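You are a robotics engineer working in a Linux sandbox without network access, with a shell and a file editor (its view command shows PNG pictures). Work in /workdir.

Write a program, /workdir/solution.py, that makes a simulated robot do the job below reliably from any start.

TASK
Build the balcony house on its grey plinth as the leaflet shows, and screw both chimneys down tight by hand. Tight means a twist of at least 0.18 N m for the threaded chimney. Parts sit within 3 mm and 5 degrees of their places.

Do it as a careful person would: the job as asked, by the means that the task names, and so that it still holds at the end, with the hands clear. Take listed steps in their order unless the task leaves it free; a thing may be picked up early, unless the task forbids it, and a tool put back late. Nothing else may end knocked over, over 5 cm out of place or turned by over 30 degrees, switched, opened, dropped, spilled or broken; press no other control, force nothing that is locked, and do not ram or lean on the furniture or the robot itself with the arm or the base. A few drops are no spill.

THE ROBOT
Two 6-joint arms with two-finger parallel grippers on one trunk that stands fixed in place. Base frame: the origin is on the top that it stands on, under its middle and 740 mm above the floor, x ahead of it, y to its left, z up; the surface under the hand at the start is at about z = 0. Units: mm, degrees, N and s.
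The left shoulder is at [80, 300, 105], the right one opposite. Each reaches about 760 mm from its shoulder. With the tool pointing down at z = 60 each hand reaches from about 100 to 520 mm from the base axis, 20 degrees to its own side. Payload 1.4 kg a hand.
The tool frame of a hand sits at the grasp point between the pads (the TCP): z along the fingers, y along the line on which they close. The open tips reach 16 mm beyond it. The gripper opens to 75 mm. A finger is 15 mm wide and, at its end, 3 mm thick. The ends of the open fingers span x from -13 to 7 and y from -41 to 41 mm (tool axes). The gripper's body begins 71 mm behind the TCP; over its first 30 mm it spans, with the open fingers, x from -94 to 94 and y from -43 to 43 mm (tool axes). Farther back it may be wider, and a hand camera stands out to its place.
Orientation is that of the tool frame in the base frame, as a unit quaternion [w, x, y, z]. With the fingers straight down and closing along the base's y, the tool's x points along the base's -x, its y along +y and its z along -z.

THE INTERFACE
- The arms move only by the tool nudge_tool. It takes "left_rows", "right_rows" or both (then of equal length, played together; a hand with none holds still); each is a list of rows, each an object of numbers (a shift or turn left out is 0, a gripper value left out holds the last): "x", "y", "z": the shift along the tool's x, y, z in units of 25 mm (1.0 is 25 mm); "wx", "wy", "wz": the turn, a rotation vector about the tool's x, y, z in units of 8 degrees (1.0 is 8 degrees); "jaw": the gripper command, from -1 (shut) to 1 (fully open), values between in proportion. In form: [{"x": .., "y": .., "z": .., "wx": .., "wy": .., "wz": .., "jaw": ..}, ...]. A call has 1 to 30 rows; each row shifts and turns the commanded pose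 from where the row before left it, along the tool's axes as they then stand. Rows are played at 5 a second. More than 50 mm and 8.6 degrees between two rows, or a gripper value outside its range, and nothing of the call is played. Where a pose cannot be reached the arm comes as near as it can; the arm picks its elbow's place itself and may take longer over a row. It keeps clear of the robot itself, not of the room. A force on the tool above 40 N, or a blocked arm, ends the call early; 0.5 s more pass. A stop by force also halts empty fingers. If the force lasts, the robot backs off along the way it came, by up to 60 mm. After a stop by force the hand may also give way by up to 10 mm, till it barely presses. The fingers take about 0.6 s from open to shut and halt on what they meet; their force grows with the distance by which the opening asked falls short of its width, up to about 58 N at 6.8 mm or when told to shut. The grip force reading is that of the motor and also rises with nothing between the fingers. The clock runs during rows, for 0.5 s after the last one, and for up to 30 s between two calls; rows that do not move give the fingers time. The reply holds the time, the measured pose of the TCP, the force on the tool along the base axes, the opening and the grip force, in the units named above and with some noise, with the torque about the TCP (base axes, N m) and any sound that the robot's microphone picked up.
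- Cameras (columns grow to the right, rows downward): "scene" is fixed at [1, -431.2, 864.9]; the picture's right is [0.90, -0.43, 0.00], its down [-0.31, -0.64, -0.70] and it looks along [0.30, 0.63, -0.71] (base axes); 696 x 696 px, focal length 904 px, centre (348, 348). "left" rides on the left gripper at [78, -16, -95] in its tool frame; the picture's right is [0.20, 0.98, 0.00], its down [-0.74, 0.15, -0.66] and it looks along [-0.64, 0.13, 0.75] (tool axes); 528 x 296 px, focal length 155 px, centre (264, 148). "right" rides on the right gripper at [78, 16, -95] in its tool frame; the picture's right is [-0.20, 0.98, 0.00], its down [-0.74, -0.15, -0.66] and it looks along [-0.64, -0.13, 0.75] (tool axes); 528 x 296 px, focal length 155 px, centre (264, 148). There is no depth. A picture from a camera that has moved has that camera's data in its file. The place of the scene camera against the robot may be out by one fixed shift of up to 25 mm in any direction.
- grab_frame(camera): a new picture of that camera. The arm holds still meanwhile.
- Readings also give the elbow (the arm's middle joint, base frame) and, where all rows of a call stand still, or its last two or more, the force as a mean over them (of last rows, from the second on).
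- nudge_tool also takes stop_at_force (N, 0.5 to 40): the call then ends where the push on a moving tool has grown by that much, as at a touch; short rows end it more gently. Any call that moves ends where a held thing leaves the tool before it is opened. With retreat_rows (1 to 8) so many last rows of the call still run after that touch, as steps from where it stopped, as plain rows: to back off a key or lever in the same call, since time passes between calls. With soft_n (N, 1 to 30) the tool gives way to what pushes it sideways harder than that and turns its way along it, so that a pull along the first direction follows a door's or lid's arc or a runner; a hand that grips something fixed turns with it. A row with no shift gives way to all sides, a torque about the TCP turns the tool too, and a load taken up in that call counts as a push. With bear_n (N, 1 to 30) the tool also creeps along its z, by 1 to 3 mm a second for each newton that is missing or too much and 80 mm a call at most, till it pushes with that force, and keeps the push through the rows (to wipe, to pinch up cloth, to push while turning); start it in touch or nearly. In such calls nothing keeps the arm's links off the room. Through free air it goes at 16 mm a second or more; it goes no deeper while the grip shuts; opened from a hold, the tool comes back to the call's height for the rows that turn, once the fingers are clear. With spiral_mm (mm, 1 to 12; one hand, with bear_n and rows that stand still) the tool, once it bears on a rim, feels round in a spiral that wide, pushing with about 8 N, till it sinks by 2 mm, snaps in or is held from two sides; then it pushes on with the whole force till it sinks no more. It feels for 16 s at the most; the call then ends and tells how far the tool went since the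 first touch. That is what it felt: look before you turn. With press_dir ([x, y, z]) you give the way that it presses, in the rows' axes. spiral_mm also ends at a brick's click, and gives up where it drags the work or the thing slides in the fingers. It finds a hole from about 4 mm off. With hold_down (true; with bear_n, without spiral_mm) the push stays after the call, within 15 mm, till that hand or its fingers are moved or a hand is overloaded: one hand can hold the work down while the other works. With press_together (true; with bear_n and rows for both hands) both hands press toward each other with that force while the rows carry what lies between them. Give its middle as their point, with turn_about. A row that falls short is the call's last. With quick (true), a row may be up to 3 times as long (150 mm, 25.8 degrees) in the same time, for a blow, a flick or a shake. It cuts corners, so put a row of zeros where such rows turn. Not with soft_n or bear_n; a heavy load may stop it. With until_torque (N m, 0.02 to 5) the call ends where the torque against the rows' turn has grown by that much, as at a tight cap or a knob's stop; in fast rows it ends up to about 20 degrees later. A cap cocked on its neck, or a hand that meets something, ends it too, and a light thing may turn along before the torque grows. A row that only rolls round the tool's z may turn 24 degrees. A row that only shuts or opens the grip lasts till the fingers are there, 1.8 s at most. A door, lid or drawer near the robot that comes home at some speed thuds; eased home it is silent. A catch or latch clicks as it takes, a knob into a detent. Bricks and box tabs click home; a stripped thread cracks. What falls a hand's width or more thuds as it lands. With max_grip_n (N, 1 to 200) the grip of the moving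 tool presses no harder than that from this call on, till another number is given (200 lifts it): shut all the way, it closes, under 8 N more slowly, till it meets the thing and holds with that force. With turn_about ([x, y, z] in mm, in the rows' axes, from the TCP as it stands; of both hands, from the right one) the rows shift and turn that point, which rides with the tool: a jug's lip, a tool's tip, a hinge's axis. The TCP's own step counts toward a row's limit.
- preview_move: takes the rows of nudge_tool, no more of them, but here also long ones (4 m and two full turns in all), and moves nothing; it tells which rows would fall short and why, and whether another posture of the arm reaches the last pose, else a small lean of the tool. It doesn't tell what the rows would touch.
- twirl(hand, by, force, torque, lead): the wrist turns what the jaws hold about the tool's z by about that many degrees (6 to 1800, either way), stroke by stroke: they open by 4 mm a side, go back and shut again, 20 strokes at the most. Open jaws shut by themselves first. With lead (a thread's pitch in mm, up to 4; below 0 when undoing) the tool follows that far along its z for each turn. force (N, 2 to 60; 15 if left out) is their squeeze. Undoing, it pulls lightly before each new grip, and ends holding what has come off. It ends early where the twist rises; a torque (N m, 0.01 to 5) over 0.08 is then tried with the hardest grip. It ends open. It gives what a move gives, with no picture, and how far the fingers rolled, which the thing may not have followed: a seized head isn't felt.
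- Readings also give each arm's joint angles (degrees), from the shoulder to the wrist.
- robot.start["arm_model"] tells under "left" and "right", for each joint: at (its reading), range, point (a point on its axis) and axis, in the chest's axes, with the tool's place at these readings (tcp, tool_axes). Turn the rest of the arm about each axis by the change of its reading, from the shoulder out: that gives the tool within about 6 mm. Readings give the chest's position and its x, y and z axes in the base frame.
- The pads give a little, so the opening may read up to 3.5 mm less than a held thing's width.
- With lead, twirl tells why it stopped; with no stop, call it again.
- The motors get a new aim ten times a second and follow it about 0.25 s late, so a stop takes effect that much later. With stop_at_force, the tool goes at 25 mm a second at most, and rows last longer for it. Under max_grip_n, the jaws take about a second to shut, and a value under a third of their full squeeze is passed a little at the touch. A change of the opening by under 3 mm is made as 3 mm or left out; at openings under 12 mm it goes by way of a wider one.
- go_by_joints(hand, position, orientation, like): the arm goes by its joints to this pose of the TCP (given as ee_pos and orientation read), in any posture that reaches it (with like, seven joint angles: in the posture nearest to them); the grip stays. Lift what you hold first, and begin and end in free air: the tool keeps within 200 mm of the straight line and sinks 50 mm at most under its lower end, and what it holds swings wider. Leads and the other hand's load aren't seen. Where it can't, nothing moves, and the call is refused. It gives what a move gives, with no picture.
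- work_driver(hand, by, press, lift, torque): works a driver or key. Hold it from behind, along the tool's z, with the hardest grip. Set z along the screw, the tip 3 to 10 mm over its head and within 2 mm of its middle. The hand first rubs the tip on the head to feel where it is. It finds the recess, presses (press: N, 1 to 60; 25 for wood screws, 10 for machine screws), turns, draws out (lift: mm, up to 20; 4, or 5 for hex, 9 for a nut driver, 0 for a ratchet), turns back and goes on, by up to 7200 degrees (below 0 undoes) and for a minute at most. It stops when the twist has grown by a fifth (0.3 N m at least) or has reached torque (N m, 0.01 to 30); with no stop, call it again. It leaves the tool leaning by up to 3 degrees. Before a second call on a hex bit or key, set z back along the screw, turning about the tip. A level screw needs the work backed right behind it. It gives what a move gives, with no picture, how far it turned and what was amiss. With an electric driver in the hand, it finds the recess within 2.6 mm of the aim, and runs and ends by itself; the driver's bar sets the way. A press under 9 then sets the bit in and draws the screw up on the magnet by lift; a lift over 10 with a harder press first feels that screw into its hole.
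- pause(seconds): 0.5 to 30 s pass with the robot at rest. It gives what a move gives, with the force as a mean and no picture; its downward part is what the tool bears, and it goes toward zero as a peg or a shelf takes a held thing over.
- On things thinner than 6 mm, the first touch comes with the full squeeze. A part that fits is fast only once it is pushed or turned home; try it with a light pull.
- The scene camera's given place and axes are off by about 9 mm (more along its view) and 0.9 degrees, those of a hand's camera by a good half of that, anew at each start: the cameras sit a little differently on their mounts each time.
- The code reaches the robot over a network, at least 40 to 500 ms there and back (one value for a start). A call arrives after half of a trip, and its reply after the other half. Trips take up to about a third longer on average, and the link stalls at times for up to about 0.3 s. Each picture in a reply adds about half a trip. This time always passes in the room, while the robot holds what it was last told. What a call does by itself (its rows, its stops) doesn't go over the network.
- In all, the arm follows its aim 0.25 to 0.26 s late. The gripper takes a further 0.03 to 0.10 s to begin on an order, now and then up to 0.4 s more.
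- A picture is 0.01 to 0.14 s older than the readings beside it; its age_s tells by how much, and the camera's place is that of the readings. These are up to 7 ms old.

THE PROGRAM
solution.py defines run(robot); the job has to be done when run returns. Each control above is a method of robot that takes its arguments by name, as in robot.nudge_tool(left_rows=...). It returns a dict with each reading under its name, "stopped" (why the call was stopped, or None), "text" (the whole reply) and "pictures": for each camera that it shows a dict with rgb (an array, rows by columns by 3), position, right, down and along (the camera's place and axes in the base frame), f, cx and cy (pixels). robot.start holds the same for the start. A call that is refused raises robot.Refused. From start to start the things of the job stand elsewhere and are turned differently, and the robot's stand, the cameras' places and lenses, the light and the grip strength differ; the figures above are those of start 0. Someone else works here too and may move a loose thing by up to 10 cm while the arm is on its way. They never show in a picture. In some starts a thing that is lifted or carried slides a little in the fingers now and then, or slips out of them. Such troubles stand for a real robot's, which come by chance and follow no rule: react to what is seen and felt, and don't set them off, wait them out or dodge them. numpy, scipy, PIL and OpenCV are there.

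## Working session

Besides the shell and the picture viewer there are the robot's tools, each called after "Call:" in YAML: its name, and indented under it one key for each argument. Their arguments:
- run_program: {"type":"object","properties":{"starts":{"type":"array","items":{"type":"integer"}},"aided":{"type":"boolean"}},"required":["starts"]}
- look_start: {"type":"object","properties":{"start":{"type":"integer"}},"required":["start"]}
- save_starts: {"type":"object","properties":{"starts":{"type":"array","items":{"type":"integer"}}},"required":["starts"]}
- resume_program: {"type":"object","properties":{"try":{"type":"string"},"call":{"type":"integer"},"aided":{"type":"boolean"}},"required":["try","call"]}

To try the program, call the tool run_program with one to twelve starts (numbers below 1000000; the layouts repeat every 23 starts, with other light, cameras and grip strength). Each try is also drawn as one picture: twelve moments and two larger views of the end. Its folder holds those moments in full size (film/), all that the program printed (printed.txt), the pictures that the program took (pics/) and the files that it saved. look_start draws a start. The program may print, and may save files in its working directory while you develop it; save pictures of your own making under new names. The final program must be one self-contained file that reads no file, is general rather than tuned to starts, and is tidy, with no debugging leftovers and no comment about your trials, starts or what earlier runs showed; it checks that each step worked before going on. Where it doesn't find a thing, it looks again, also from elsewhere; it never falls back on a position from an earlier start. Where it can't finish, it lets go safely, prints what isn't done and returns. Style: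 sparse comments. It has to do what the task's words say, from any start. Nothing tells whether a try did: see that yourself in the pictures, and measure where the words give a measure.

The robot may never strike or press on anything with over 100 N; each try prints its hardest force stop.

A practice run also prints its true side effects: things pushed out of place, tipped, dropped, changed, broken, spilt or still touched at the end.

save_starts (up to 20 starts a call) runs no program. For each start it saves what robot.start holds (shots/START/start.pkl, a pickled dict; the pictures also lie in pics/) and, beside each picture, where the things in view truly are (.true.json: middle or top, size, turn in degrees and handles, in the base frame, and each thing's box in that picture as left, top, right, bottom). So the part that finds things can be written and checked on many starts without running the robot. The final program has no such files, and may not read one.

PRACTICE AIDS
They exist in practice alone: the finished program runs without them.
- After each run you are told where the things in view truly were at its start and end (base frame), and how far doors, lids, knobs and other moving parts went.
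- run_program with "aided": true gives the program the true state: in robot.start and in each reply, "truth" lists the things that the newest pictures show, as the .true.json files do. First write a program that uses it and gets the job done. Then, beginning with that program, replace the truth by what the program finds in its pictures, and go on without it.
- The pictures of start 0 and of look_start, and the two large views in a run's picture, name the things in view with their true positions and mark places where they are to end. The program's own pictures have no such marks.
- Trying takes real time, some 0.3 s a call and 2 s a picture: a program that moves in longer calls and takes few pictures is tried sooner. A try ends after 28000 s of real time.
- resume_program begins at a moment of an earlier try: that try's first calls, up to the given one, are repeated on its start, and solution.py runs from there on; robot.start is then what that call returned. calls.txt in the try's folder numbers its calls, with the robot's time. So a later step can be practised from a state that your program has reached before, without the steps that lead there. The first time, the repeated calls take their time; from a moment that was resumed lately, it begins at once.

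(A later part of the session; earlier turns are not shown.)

View /workdir/v/m0.png

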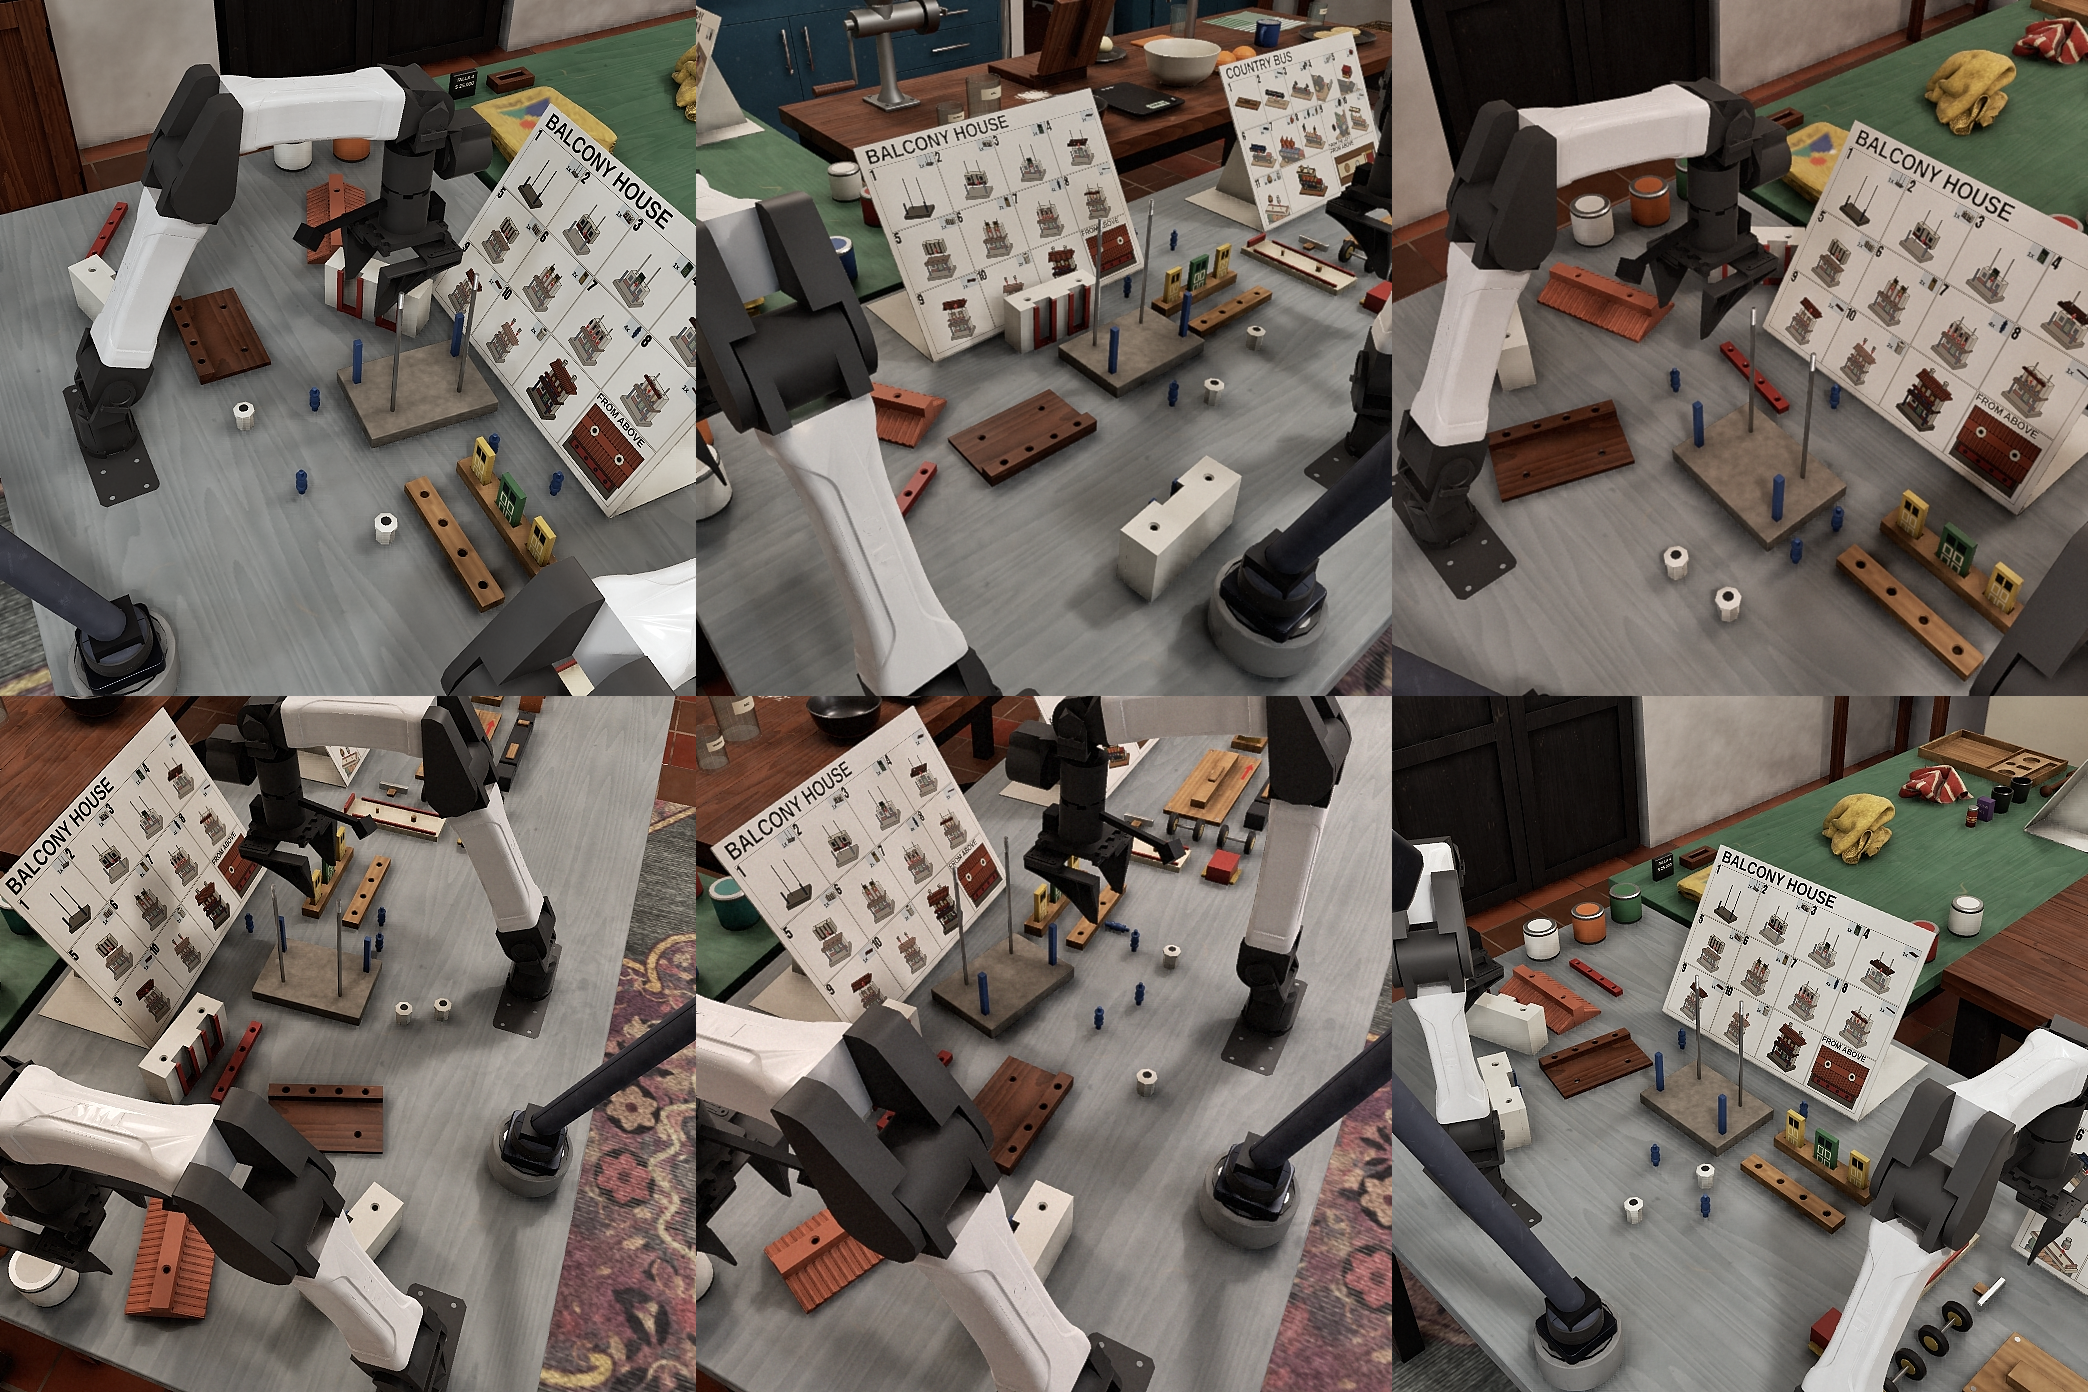

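View /workdir/v/m6.png

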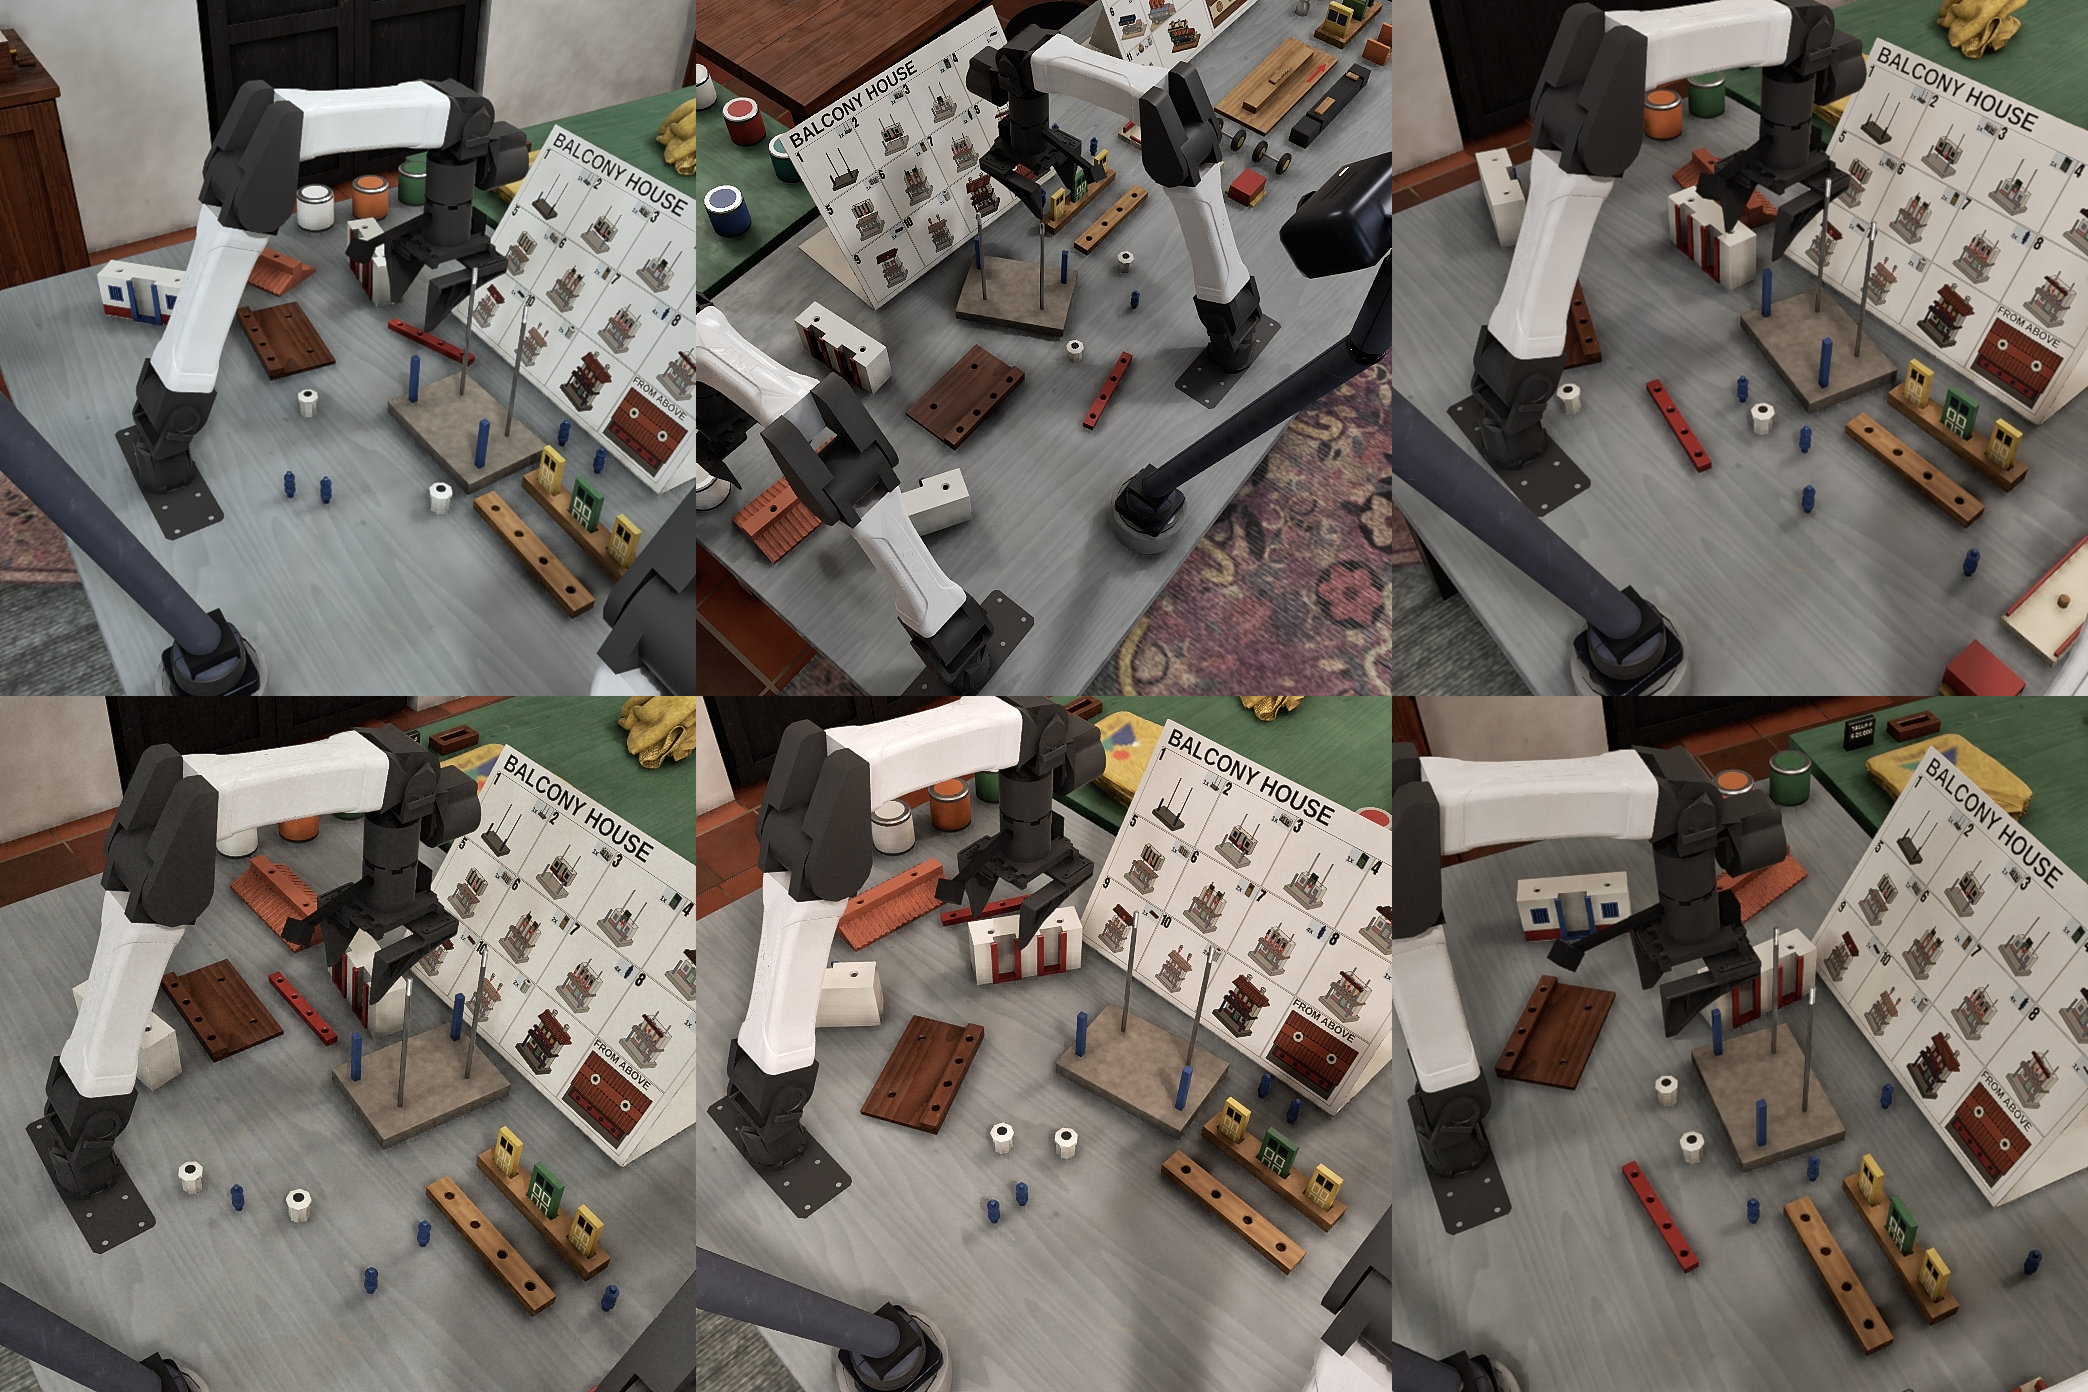

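View /workdir/v/m12.png

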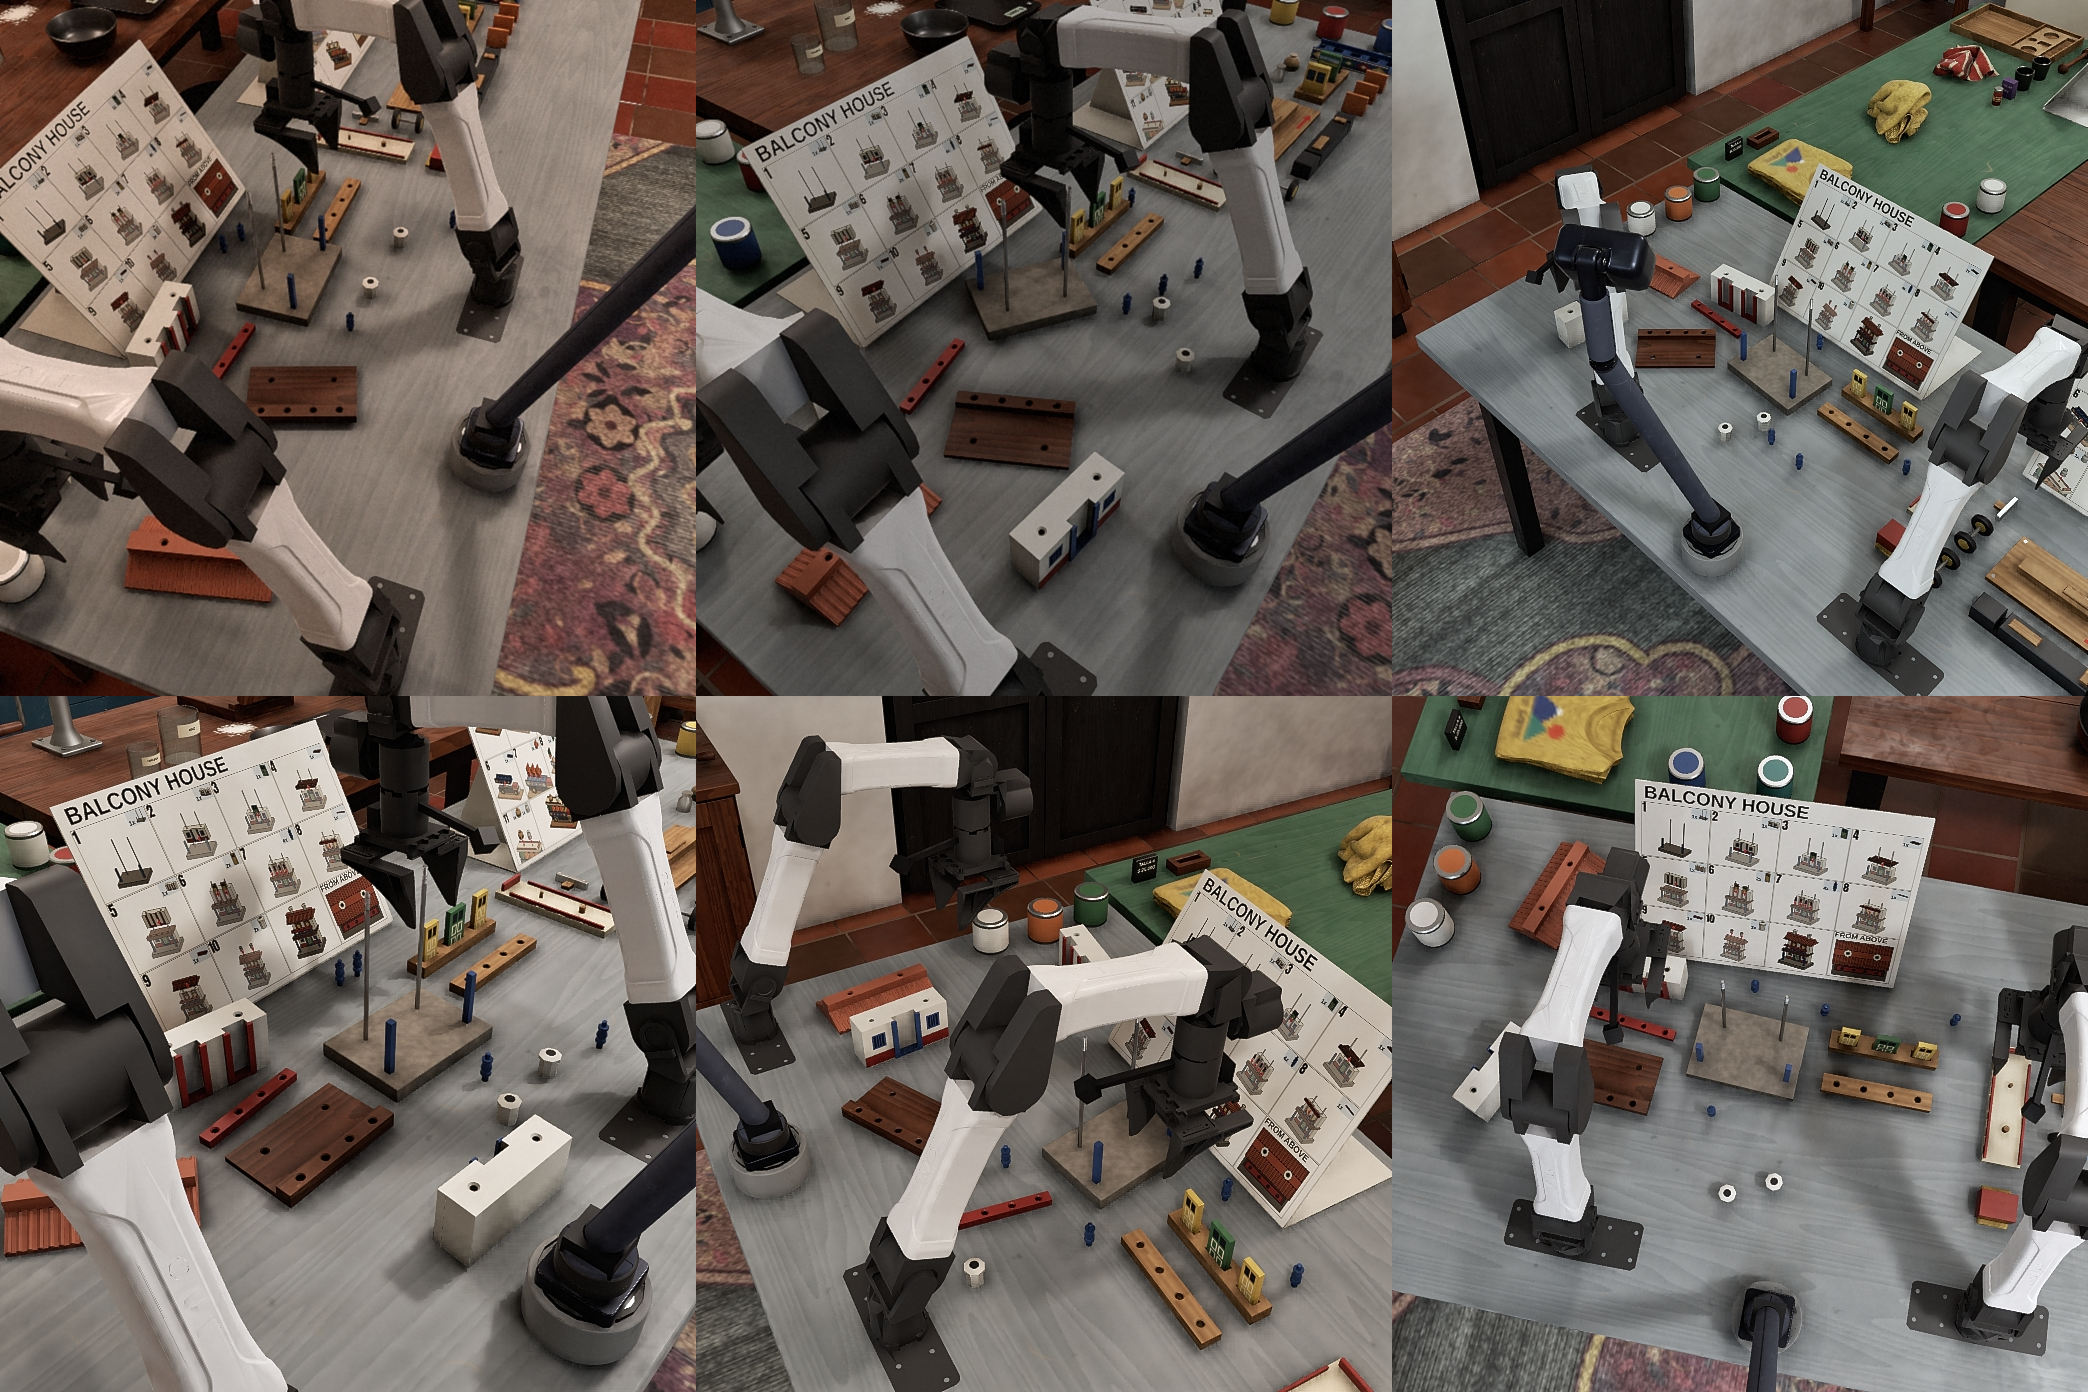

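View /workdir/v/m18.png

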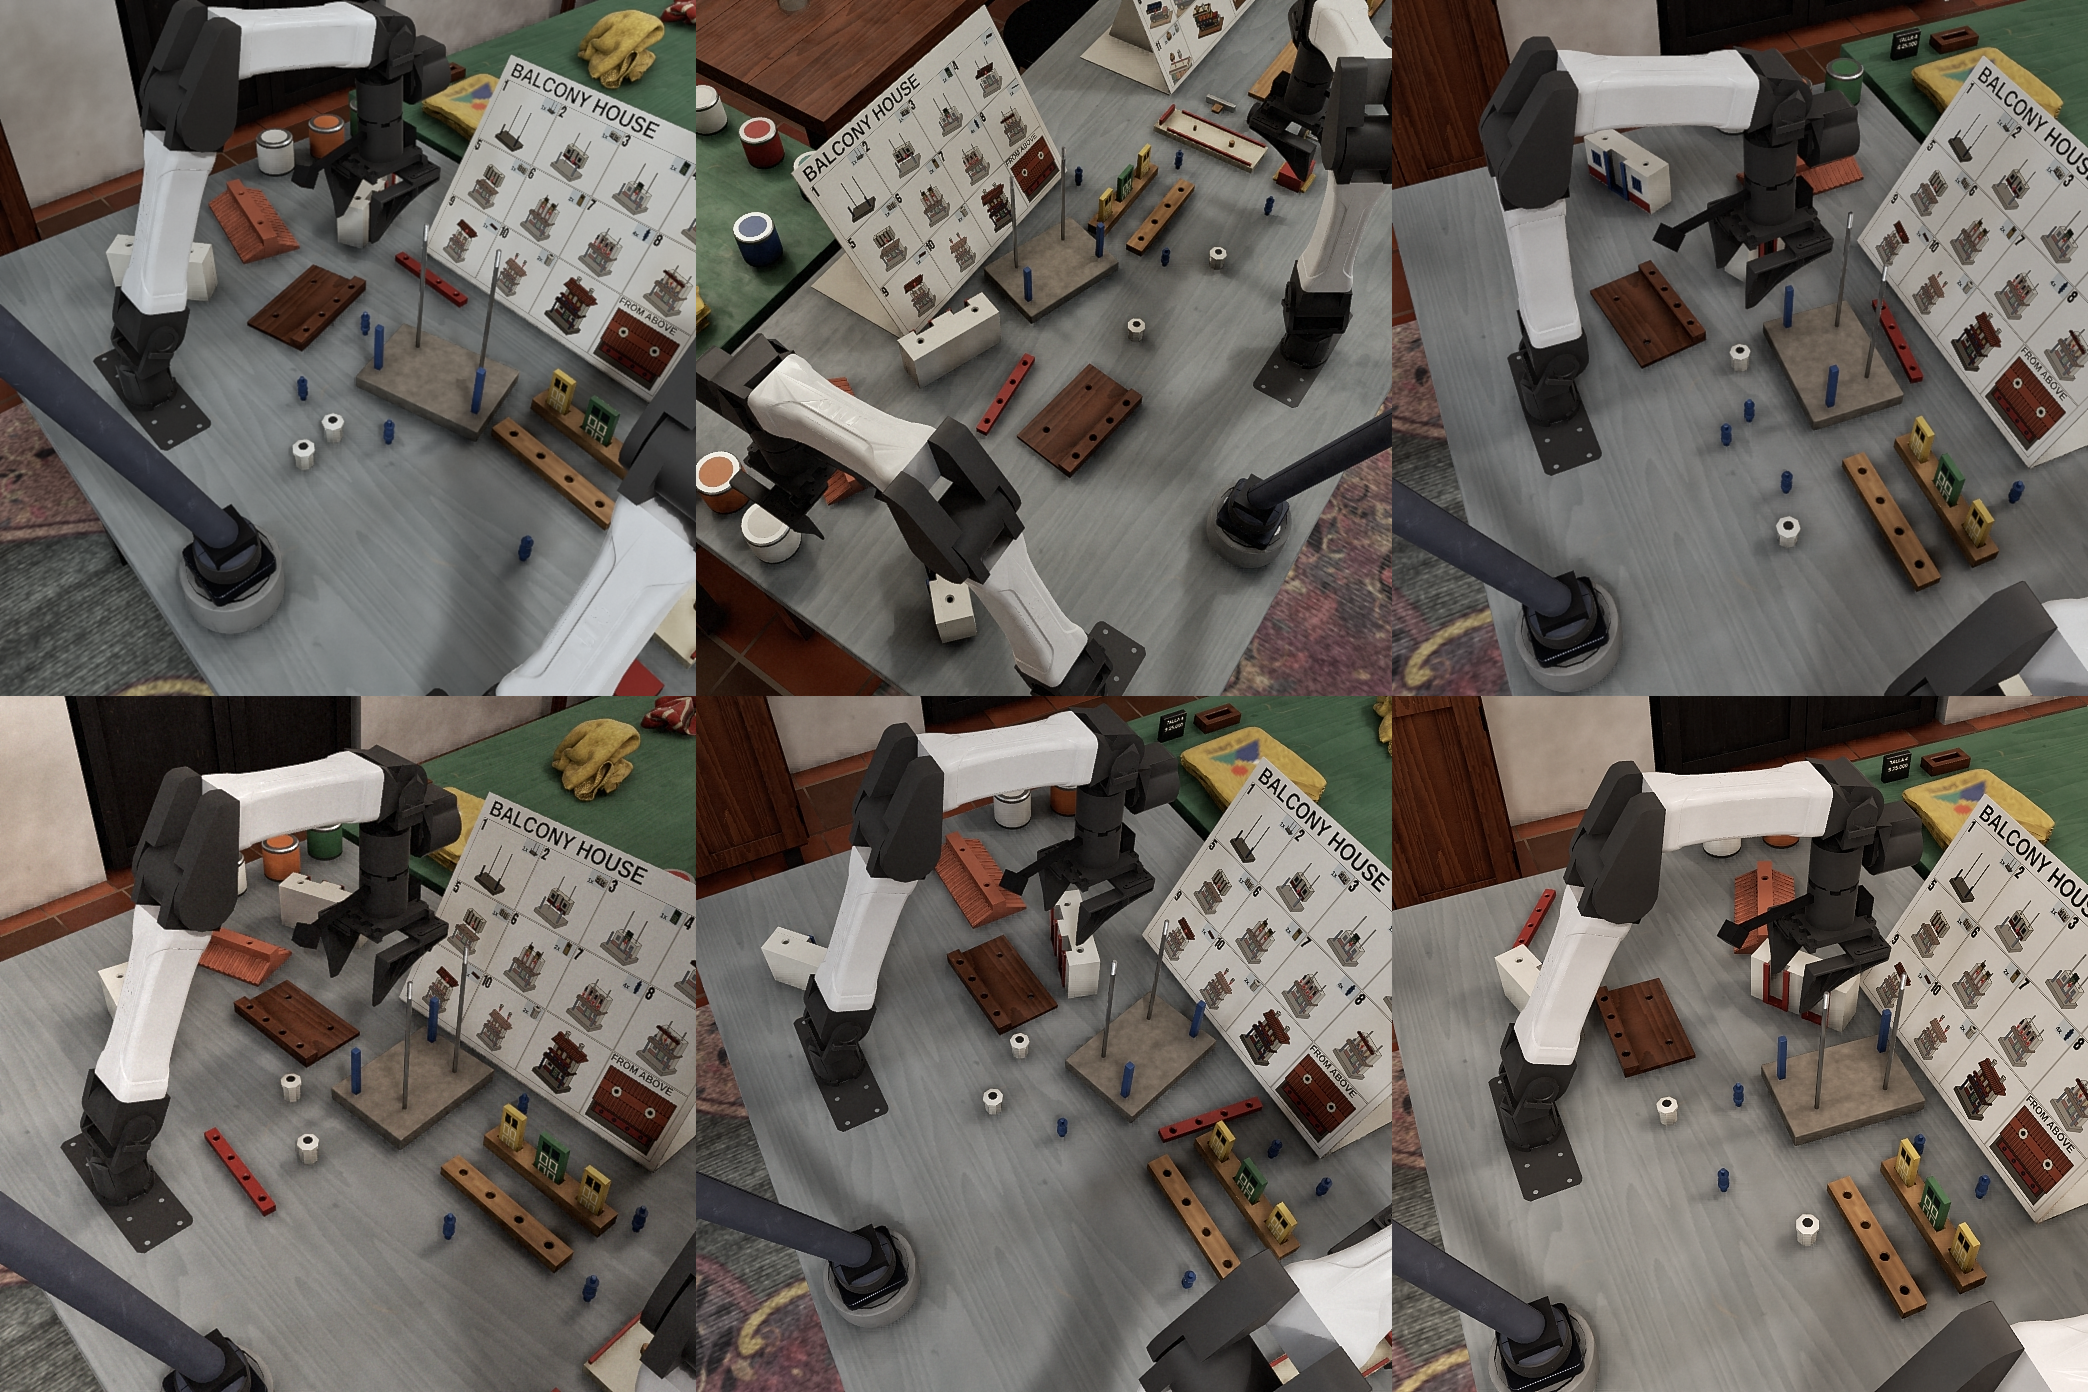

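```bash
cd /workdir; python3 -c "
import cv2, numpy as np
im=cv2.imread('shots/2/pics/000_scene.png')
c=im[110:530,360:696]
a=cv2.resize(c,None,fx=3,fy=3,interpolation=cv2.INTER_CUBIC)
cv2.imwrite('v/a.png',a)
"
```

```text
(no output)
```

View /workdir/v/a.png

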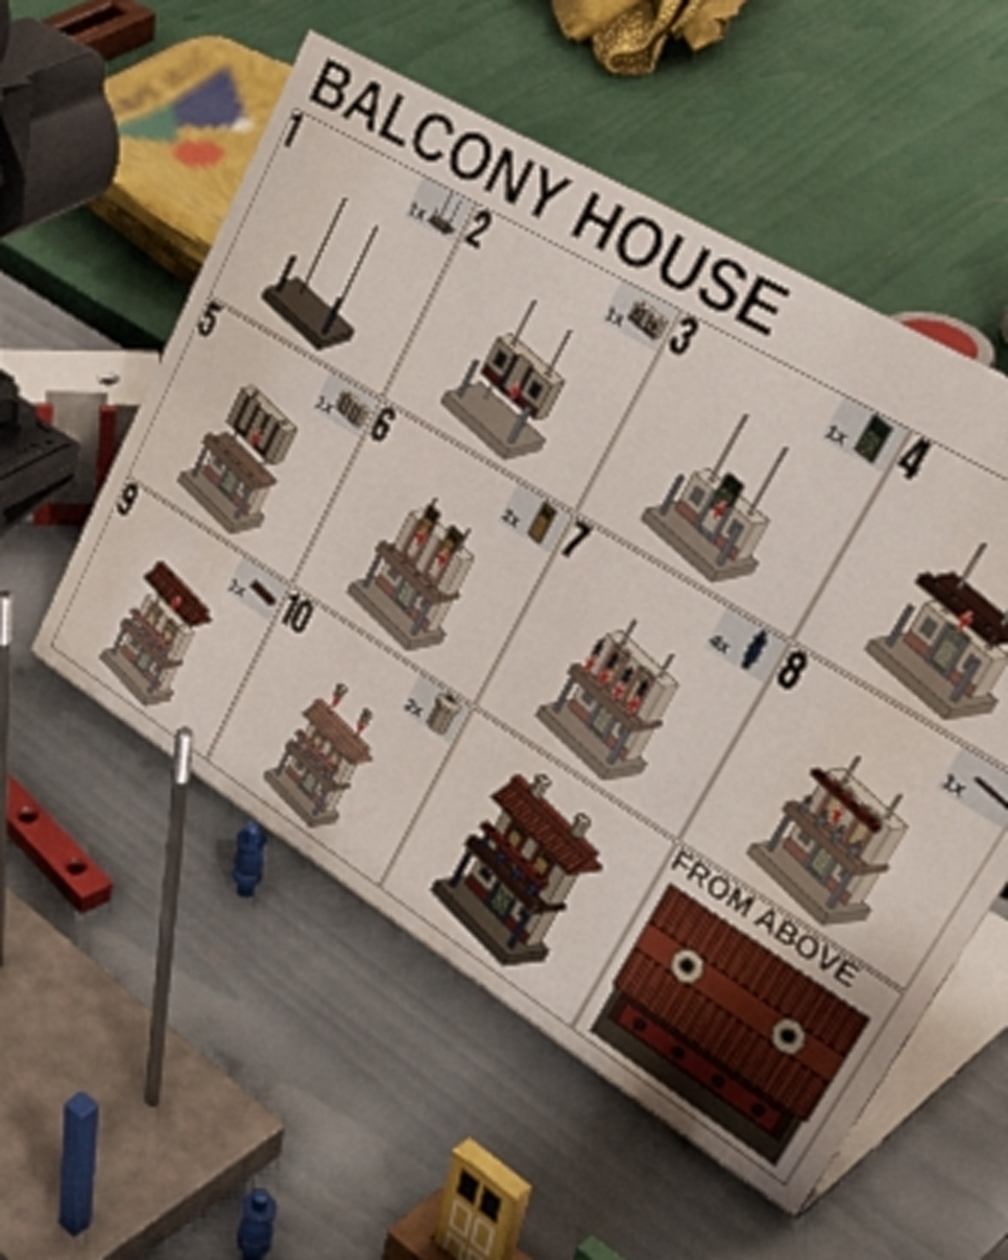

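```bash
cd /workdir; mkdir -p src
cat > src/kin.py <<'EOF'
import math
import numpy as np
import cv2
from scipy.spatial.transform import Rotation

SIDE = {"left": 1.0, "right": -1.0}
UP = np.array([0.0, 0.0, 1.0])
LOW = np.array([-148.0, -88.0, 2.0, -88.0, 2.0, -118.0])
HIGH = np.array([173.0, 118.0, 175.0, 88.0, 178.0, 118.0])
UPPER, FORE, FORE_BEND, WRIST = 264.0, 252.24, 13.76, 74.05
HAND = np.array([44.0, 0.0, 166.3])


def rot(v):
    return cv2.Rodrigues(np.radians(np.asarray(v, float)).reshape(3, 1))[0]


def rotvec(R):
    return Rotation.from_matrix(R).as_rotvec(degrees=True)


def rx(a):
    c, s = math.cos(math.radians(a)), math.sin(math.radians(a))
    return np.array([[1, 0, 0], [0, c, -s], [0, s, c]])


def ry(a):
    c, s = math.cos(math.radians(a)), math.sin(math.radians(a))
    return np.array([[c, 0, s], [0, 1, 0], [-s, 0, c]])


def rz(a):
    c, s = math.cos(math.radians(a)), math.sin(math.radians(a))
    return np.array([[c, -s, 0], [s, c, 0], [0, 0, 1]])


def pose(R=None, p=(0, 0, 0)):
    T = np.eye(4)
    if R is not None:
        T[:3, :3] = R
    T[:3, 3] = p
    return T


def inv(T):
    return pose(T[:3, :3].T, -T[:3, :3].T @ T[:3, 3])


def apply(T, P):
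    return np.asarray(P, float) @ T[:3, :3].T + T[:3, 3]


def unit(v):
    v = np.asarray(v, float)
    return v / (np.linalg.norm(v) + 1e-12)


def wrap(a, period=360.0):
    return (a + period / 2) % period - period / 2


def frames(hand, q):
    s = SIDE[hand]
    A = pose(rz(-s * q[0]), (60, 300 * s, 105))
    B = A @ pose(ry(q[1]), (20, 0, 0))
    C = B @ pose(ry(q[2] - FORE_BEND), (0, 0, UPPER))
    D = C @ pose(ry(q[3] + FORE_BEND), (0, 0, FORE))
    E = D @ pose(rx(-s * (q[4] - 90)), (0, 0, WRIST))
    F = E @ pose(rz(-s * q[5]))
    return A, B, C, D, E, F, F @ pose(None, HAND)


def fk(hand, q):
    return frames(hand, q)[-1]


def ik(hand, T):
    s = SIDE[hand]
    w = T[:3, 3] - T[:3, :3] @ HAND - (60, 300 * s, 105)
    az = math.degrees(math.atan2(w[1], w[0]))
    R = rz(-az) @ T[:3, :3]
    pitch = math.degrees(math.atan2(R[0, 2], R[2, 2])) % 360
    swing = -math.degrees(math.asin(max(-1.0, min(1.0, R[1, 2]))))
    M = (ry(pitch) @ rx(swing)).T @ R
    roll = math.degrees(math.atan2(M[1, 0], M[0, 0]))
    r = math.hypot(w[0], w[1]) - 20 - WRIST * math.sin(math.radians(pitch))
    z = w[2] - WRIST * math.cos(math.radians(pitch))
    c = (r * r + z * z - UPPER ** 2 - FORE ** 2) / (2 * UPPER * FORE)
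    if abs(c) > 1:
        return None
    bend = math.acos(c)
    q1 = math.degrees(math.atan2(r, z) - math.atan2(FORE * math.sin(bend), UPPER + FORE * c))
    q2 = math.degrees(bend) + FORE_BEND
    return np.array([-s * az, q1, q2, pitch - q1 - q2, 90 - s * swing, -s * roll])
EOF
python3 - <<'EOF'
import sys; sys.path.insert(0,'/workdir/src')
from kin import *
import pickle
np.set_printoptions(precision=2,suppress=True,linewidth=200)
for st in [0,1,3,5,14,16,19]:
    s=pickle.load(open(f'/workdir/shots/{st}/start.pkl','rb'))
    for h in ['left','right']:
        q=np.array(s['arm_model'][h]['at'])[[0,1,3,4,5,6]]
        T=fk(h,q)
        o=s[h+'_orientation']; R=Rotation.from_quat(o,scalar_first=True).as_matrix()
        print(st,h,q,s[h+'_ee_pos'],T[:3,3]-s[h+'_ee_pos'],rotvec(T[:3,:3]@R.T),ik(h,T)-q, s['chest position'])
        p=s['pictures'][h]
        C=pose(np.array([p['right'],p['down'],p['along']]).T,p['position'])
        X=inv(pose(R,s[h+'_ee_pos']))@C
        print('     cam',X[:3,3],rotvec(X[:3,:3]),p['f'],p['rgb'].shape)
EOF
```

```text
0 left [ 0.56 24.87 75.18 80.17 89.62  0.54] [397.8, 295.2, 120.7] [-0.01 -0.02 -0.03] [-0.03 -0.01 -0.02] [ 0. -0.  0. -0.  0.  0.] [0.1, -0.1, 105.0]
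     cam [ 77.28 -15.67 -94.2 ] [-34.38 -28.    74.8 ] 154.6 (296, 528, 3)
0 right [ 0.47 25.49 73.73 81.72 89.69  0.62] [397.1, -295.8, 123.6] [ 0.   -0.06  0.08] [-0.04  0.03 -0.04] [ 0. -0.  0.  0.  0.  0.] [0.1, -0.1, 105.0]
     cam [ 77.18  16.53 -95.88] [-29.49 -36.24  96.93] 154.6 (296, 528, 3)
1 left [ 0.56 24.84 77.13 78.45 89.72  0.61] [397.3, 295.5, 112.7] [-0.07 -0.08 -0.26] [ 0.07 -0.04 -0.06] [-0. -0.  0. -0.  0. -0.] [-0.0, -0.1, 105.1]
     cam [ 77.19 -15.91 -93.89] [-34.33 -27.98  74.79] 154.6 (296, 528, 3)
1 right [-53.81   2.91 101.42  75.26  90.11 -53.77] [185.2, -532.1, 125.9] [ 0.21  0.03 -0.21] [ 0.06  0.08 -0.04] [-0.  0.  0. -0.  0. -0.] [-0.0, -0.1, 105.1]
     cam [ 77.02  16.54 -95.74] [-29.36 -36.15  96.92] 154.6 (296, 528, 3)
3 left [ 0.51 24.7  77.17 78.58 89.63  0.58] [396.5, 295.4, 113.3] [ 0.01  0.09 -0.13] [-0.02 -0.01 -0.04] [0. 0. 0. 0. 0. 0.] [0.0, 0.0, 105.0]
     cam [ 76.89 -15.71 -94.3 ] [-34.29 -28.    74.76] 154.6 (296, 528, 3)
3 right [ 0.62 25.3  73.69 81.52 89.56  0.45] [398.0, -294.9, 124.9] [ 0.02  0.18 -0.19] [ 0.09  0.06 -0.06] [-0.  0. -0.  0.  0. -0.] [0.0, 0.0, 105.0]
     cam [ 77.2   16.68 -95.69] [-29.49 -36.17  96.97] 154.6 (296, 528, 3)
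5 left [-58.71   1.66 101.49  76.29  90.48 -58.52] [161.4, 541.5, 131.3] [-0.01  0.25  0.03] [ 0.04  0.   -0.04] [-0.  0. -0.  0.  0. -0.] [0.1, 0.3, 104.9]
     cam [ 77.05 -15.66 -94.54] [-34.44 -27.98  74.75] 154.6 (296, 528, 3)
5 right [ 0.51 25.51 73.76 81.71 89.61  0.64] [397.2, -295.5, 123.6] [-0.17  0.12 -0.15] [ 0.04 -0.05 -0.02] [-0.  0.  0.  0.  0. -0.] [0.1, 0.3, 104.9]
     cam [ 77.57  16.72 -95.52] [-29.65 -36.26  96.85] 154.6 (296, 528, 3)
14 left [-59.36   2.   102.9   73.88  90.46 -59.22] [161.0, 547.1, 123.5] [-0.13 -0.01 -0.15] [0.02 0.   0.03] [0. 0. 0. 0. 0. 0.] [-0.2, 0.2, 104.9]
     cam [ 77.16 -15.78 -94.08] [-34.32 -28.02  74.68] 154.6 (296, 528, 3)
14 right [ 0.46 25.39 73.87 81.67 89.53  0.67] [396.8, -295.4, 123.9] [-0.06 -0.02 -0.2 ] [0.   0.02 0.02] [-0. -0.  0.  0.  0. -0.] [-0.2, 0.2, 104.9]
     cam [ 77.4   16.46 -95.44] [-29.44 -36.31  96.84] 154.6 (296, 528, 3)
16 left [ 0.59 24.85 73.88 81.56 89.64  0.47] [397.1, 295.1, 126.9] [-0.13  0.02 -0.35] [ 0.1  -0.05 -0.  ] [0. 0. 0. 0. 0. 0.] [-0.2, 0.1, 105.2]
     cam [ 77.33 -16.01 -93.81] [-34.45 -28.01  74.77] 154.6 (296, 528, 3)
16 right [ 0.55 25.41 73.76 81.75 89.46  0.44] [396.7, -294.8, 124.2] [ 0.13 -0.06 -0.16] [ 0.07  0.01 -0.01] [ 0. -0.  0. -0.  0.  0.] [-0.2, 0.1, 105.2]
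     cam [ 77.21  16.42 -95.55] [-29.53 -36.26  96.89] 154.6 (296, 528, 3)
19 left [ 0.47 25.08 72.87 82.66 89.65  0.51] [396.3, 295.9, 129.7] [-0.03 -0.07  0.08] [-0.    0.04  0.04] [ 0. -0.  0. -0.  0.  0.] [0.1, -0.1, 105.0]
     cam [ 77.05 -15.77 -94.54] [-34.23 -27.87  74.63] 154.6 (296, 528, 3)
19 right [-54.81   2.73 101.62  75.35  90.51 -54.76] [179.6, -534.5, 126.0] [ 0.04 -0.09 -0.05] [-0.08  0.01  0.06] [-0.  0.  0.  0.  0. -0.] [0.1, -0.1, 105.0]
     cam [ 77.52  16.48 -95.73] [-29.36 -36.25  96.71] 154.6 (296, 528, 3)
```

```bash
cd /workdir; python3 - <<'EOF'
import sys; sys.path.insert(0,'/workdir/src')
from kin import *
for roll in [0,45,90,115]:
    print('roll',roll,' r:',list(range(200,560,40)))
    for z in [20,80,120,160,190,220,250,280]:
        row=[]
        for r in range(200,560,40):
            ok=None
            for lean in range(0,91,1):
                T=pose(ry(180-lean)@rz(roll),(60+r,300,z))
                q=ik('left',T)
                if q is not None and (q>LOW+[2,2,25,2,2,2]).all() and (q<HIGH-2).all(): ok=lean;break
            row.append(ok)
        print('  z',z,row)
EOF
cat > /workdir/probe1.py <<'EOF'
import pickle, time
LOG=[]
def T_of(r,h):
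    return pose(Rotation.from_quat(r[h+'_orientation'],scalar_first=True).as_matrix(), r[h+'_ee_pos'])
def q_of(r,h): return np.array(r[h+'_joint angles'])[[0,1,3,4,5,6]]
def row(A,B):
    D=inv(A)@B; w=rotvec(D[:3,:3])/8; d=D[:3,3]/25
    return dict(x=float(d[0]),y=float(d[1]),z=float(d[2]),wx=float(w[0]),wy=float(w[1]),wz=float(w[2]))
def run(robot):
    np.set_printoptions(precision=2,suppress=True,linewidth=200)
    h='left'; r=robot.start
    print(r.keys()); print(r.get('truth'))
    def call(rows,**k):
        t=time.time()
        r=robot.nudge_tool(left_rows=rows,**k)
        print('%.1f'%(time.time()-t),r['clock'],r[h+'_ee_pos'],q_of(r,h),r[h+'_force'],r['stopped'],list(r.get('pictures',{}).keys()))
        return r
    r=call([{}]*3); print(r['text']); print(r.keys())
    for i in range(3): r=call([{}]*3)
    r=call([dict(x=1,z=-0.5)]*3)
    for i in range(3): r=call([{}]*3)
    print('small y')
    for i in range(12): r=call([dict(y=0.02)])
    for i in range(12): r=call([dict(y=-0.04)])
    print('small x')
    for i in range(10): r=call([dict(x=-0.04)])
    for i in range(10): r=call([dict(x=0.04)])
    print('small z')
    for i in range(10): r=call([dict(z=0.04)])
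    for i in range(10): r=call([dict(z=-0.04)])
    t=time.time(); g=robot.grab_frame(camera='left'); print(time.time()-t,g.keys(),g['text'])
    t=time.time(); g=robot.grab_frame(camera='scene'); print(time.time()-t,g.keys(),g['text'])
    print(robot.preview_move(left_rows=[dict(z=-6)]))
    t=time.time(); a=np.random.rand(500,500)
    for i in range(20): a@a
    print('cpu',time.time()-t)
    import os; print(os.getcwd(),os.cpu_count())
EOF
cat src/kin.py probe1.py > solution.py
```

```text
roll 0  r: [200, 240, 280, 320, 360, 400, 440, 480, 520]
  z 20 [0, 0, 0, 0, 0, 0, 0, 4, 14]
  z 80 [0, 0, 0, 0, 0, 0, 3, 10, 19]
  z 120 [0, 0, 0, 0, 0, 3, 8, 15, 24]
  z 160 [0, 0, 0, 2, 5, 9, 14, 21, 29]
  z 190 [6, 6, 6, 8, 11, 14, 19, 25, 33]
  z 220 [15, 13, 13, 14, 16, 20, 24, 30, 38]
  z 250 [23, 20, 20, 20, 22, 25, 29, 36, 42]
  z 280 [30, 27, 26, 27, 28, 31, 35, 41, 48]
roll 45  r: [200, 240, 280, 320, 360, 400, 440, 480, 520]
  z 20 [0, 0, 0, 0, 0, 0, 0, 1, 11]
  z 80 [0, 0, 0, 0, 0, 0, 1, 8, 16]
  z 120 [0, 0, 0, 0, 0, 1, 6, 12, 21]
  z 160 [0, 0, 0, 1, 4, 8, 12, 18, 26]
  z 190 [7, 5, 6, 7, 10, 13, 17, 22, 30]
  z 220 [15, 13, 12, 13, 15, 18, 22, 27, 35]
  z 250 [23, 20, 19, 19, 21, 23, 27, 33, 40]
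  z 280 [30, 27, 25, 25, 27, 29, 32, 38, 45]
roll 90  r: [200, 240, 280, 320, 360, 400, 440, 480, 520]
  z 20 [0, 0, 0, 0, 0, 0, 0, 0, 4]
  z 80 [0, 0, 0, 0, 0, 0, 0, 2, 9]
  z 120 [0, 0, 0, 0, 0, 0, 2, 7, 13]
  z 160 [0, 0, 0, 0, 2, 5, 8, 13, 19]
  z 190 [8, 5, 5, 5, 7, 9, 13, 17, 23]
  z 220 [16, 13, 11, 11, 12, 15, 18, 22, 28]
  z 250 [23, 19, 18, 17, 18, 20, 22, 26, 32]
  z 280 [30, 26, 24, 23, 23, 25, 27, 31, 37]
roll 115  r: [200, 240, 280, 320, 360, 400, 440, 480, 520]
  z 20 [0, 0, 0, 0, 0, 0, 0, 0, 0]
  z 80 [0, 0, 0, 0, 0, 0, 0, 0, 6]
  z 120 [0, 0, 0, 0, 0, 0, 0, 5, 10]
  z 160 [1, 0, 0, 0, 0, 3, 6, 10, 15]
  z 190 [9, 6, 5, 5, 6, 8, 11, 14, 19]
  z 220 [17, 13, 11, 10, 11, 13, 15, 19, 23]
  z 250 [24, 19, 17, 16, 16, 18, 20, 23, 28]
  z 280 [30, 26, 23, 22, 22, 23, 25, 28, 33]
```

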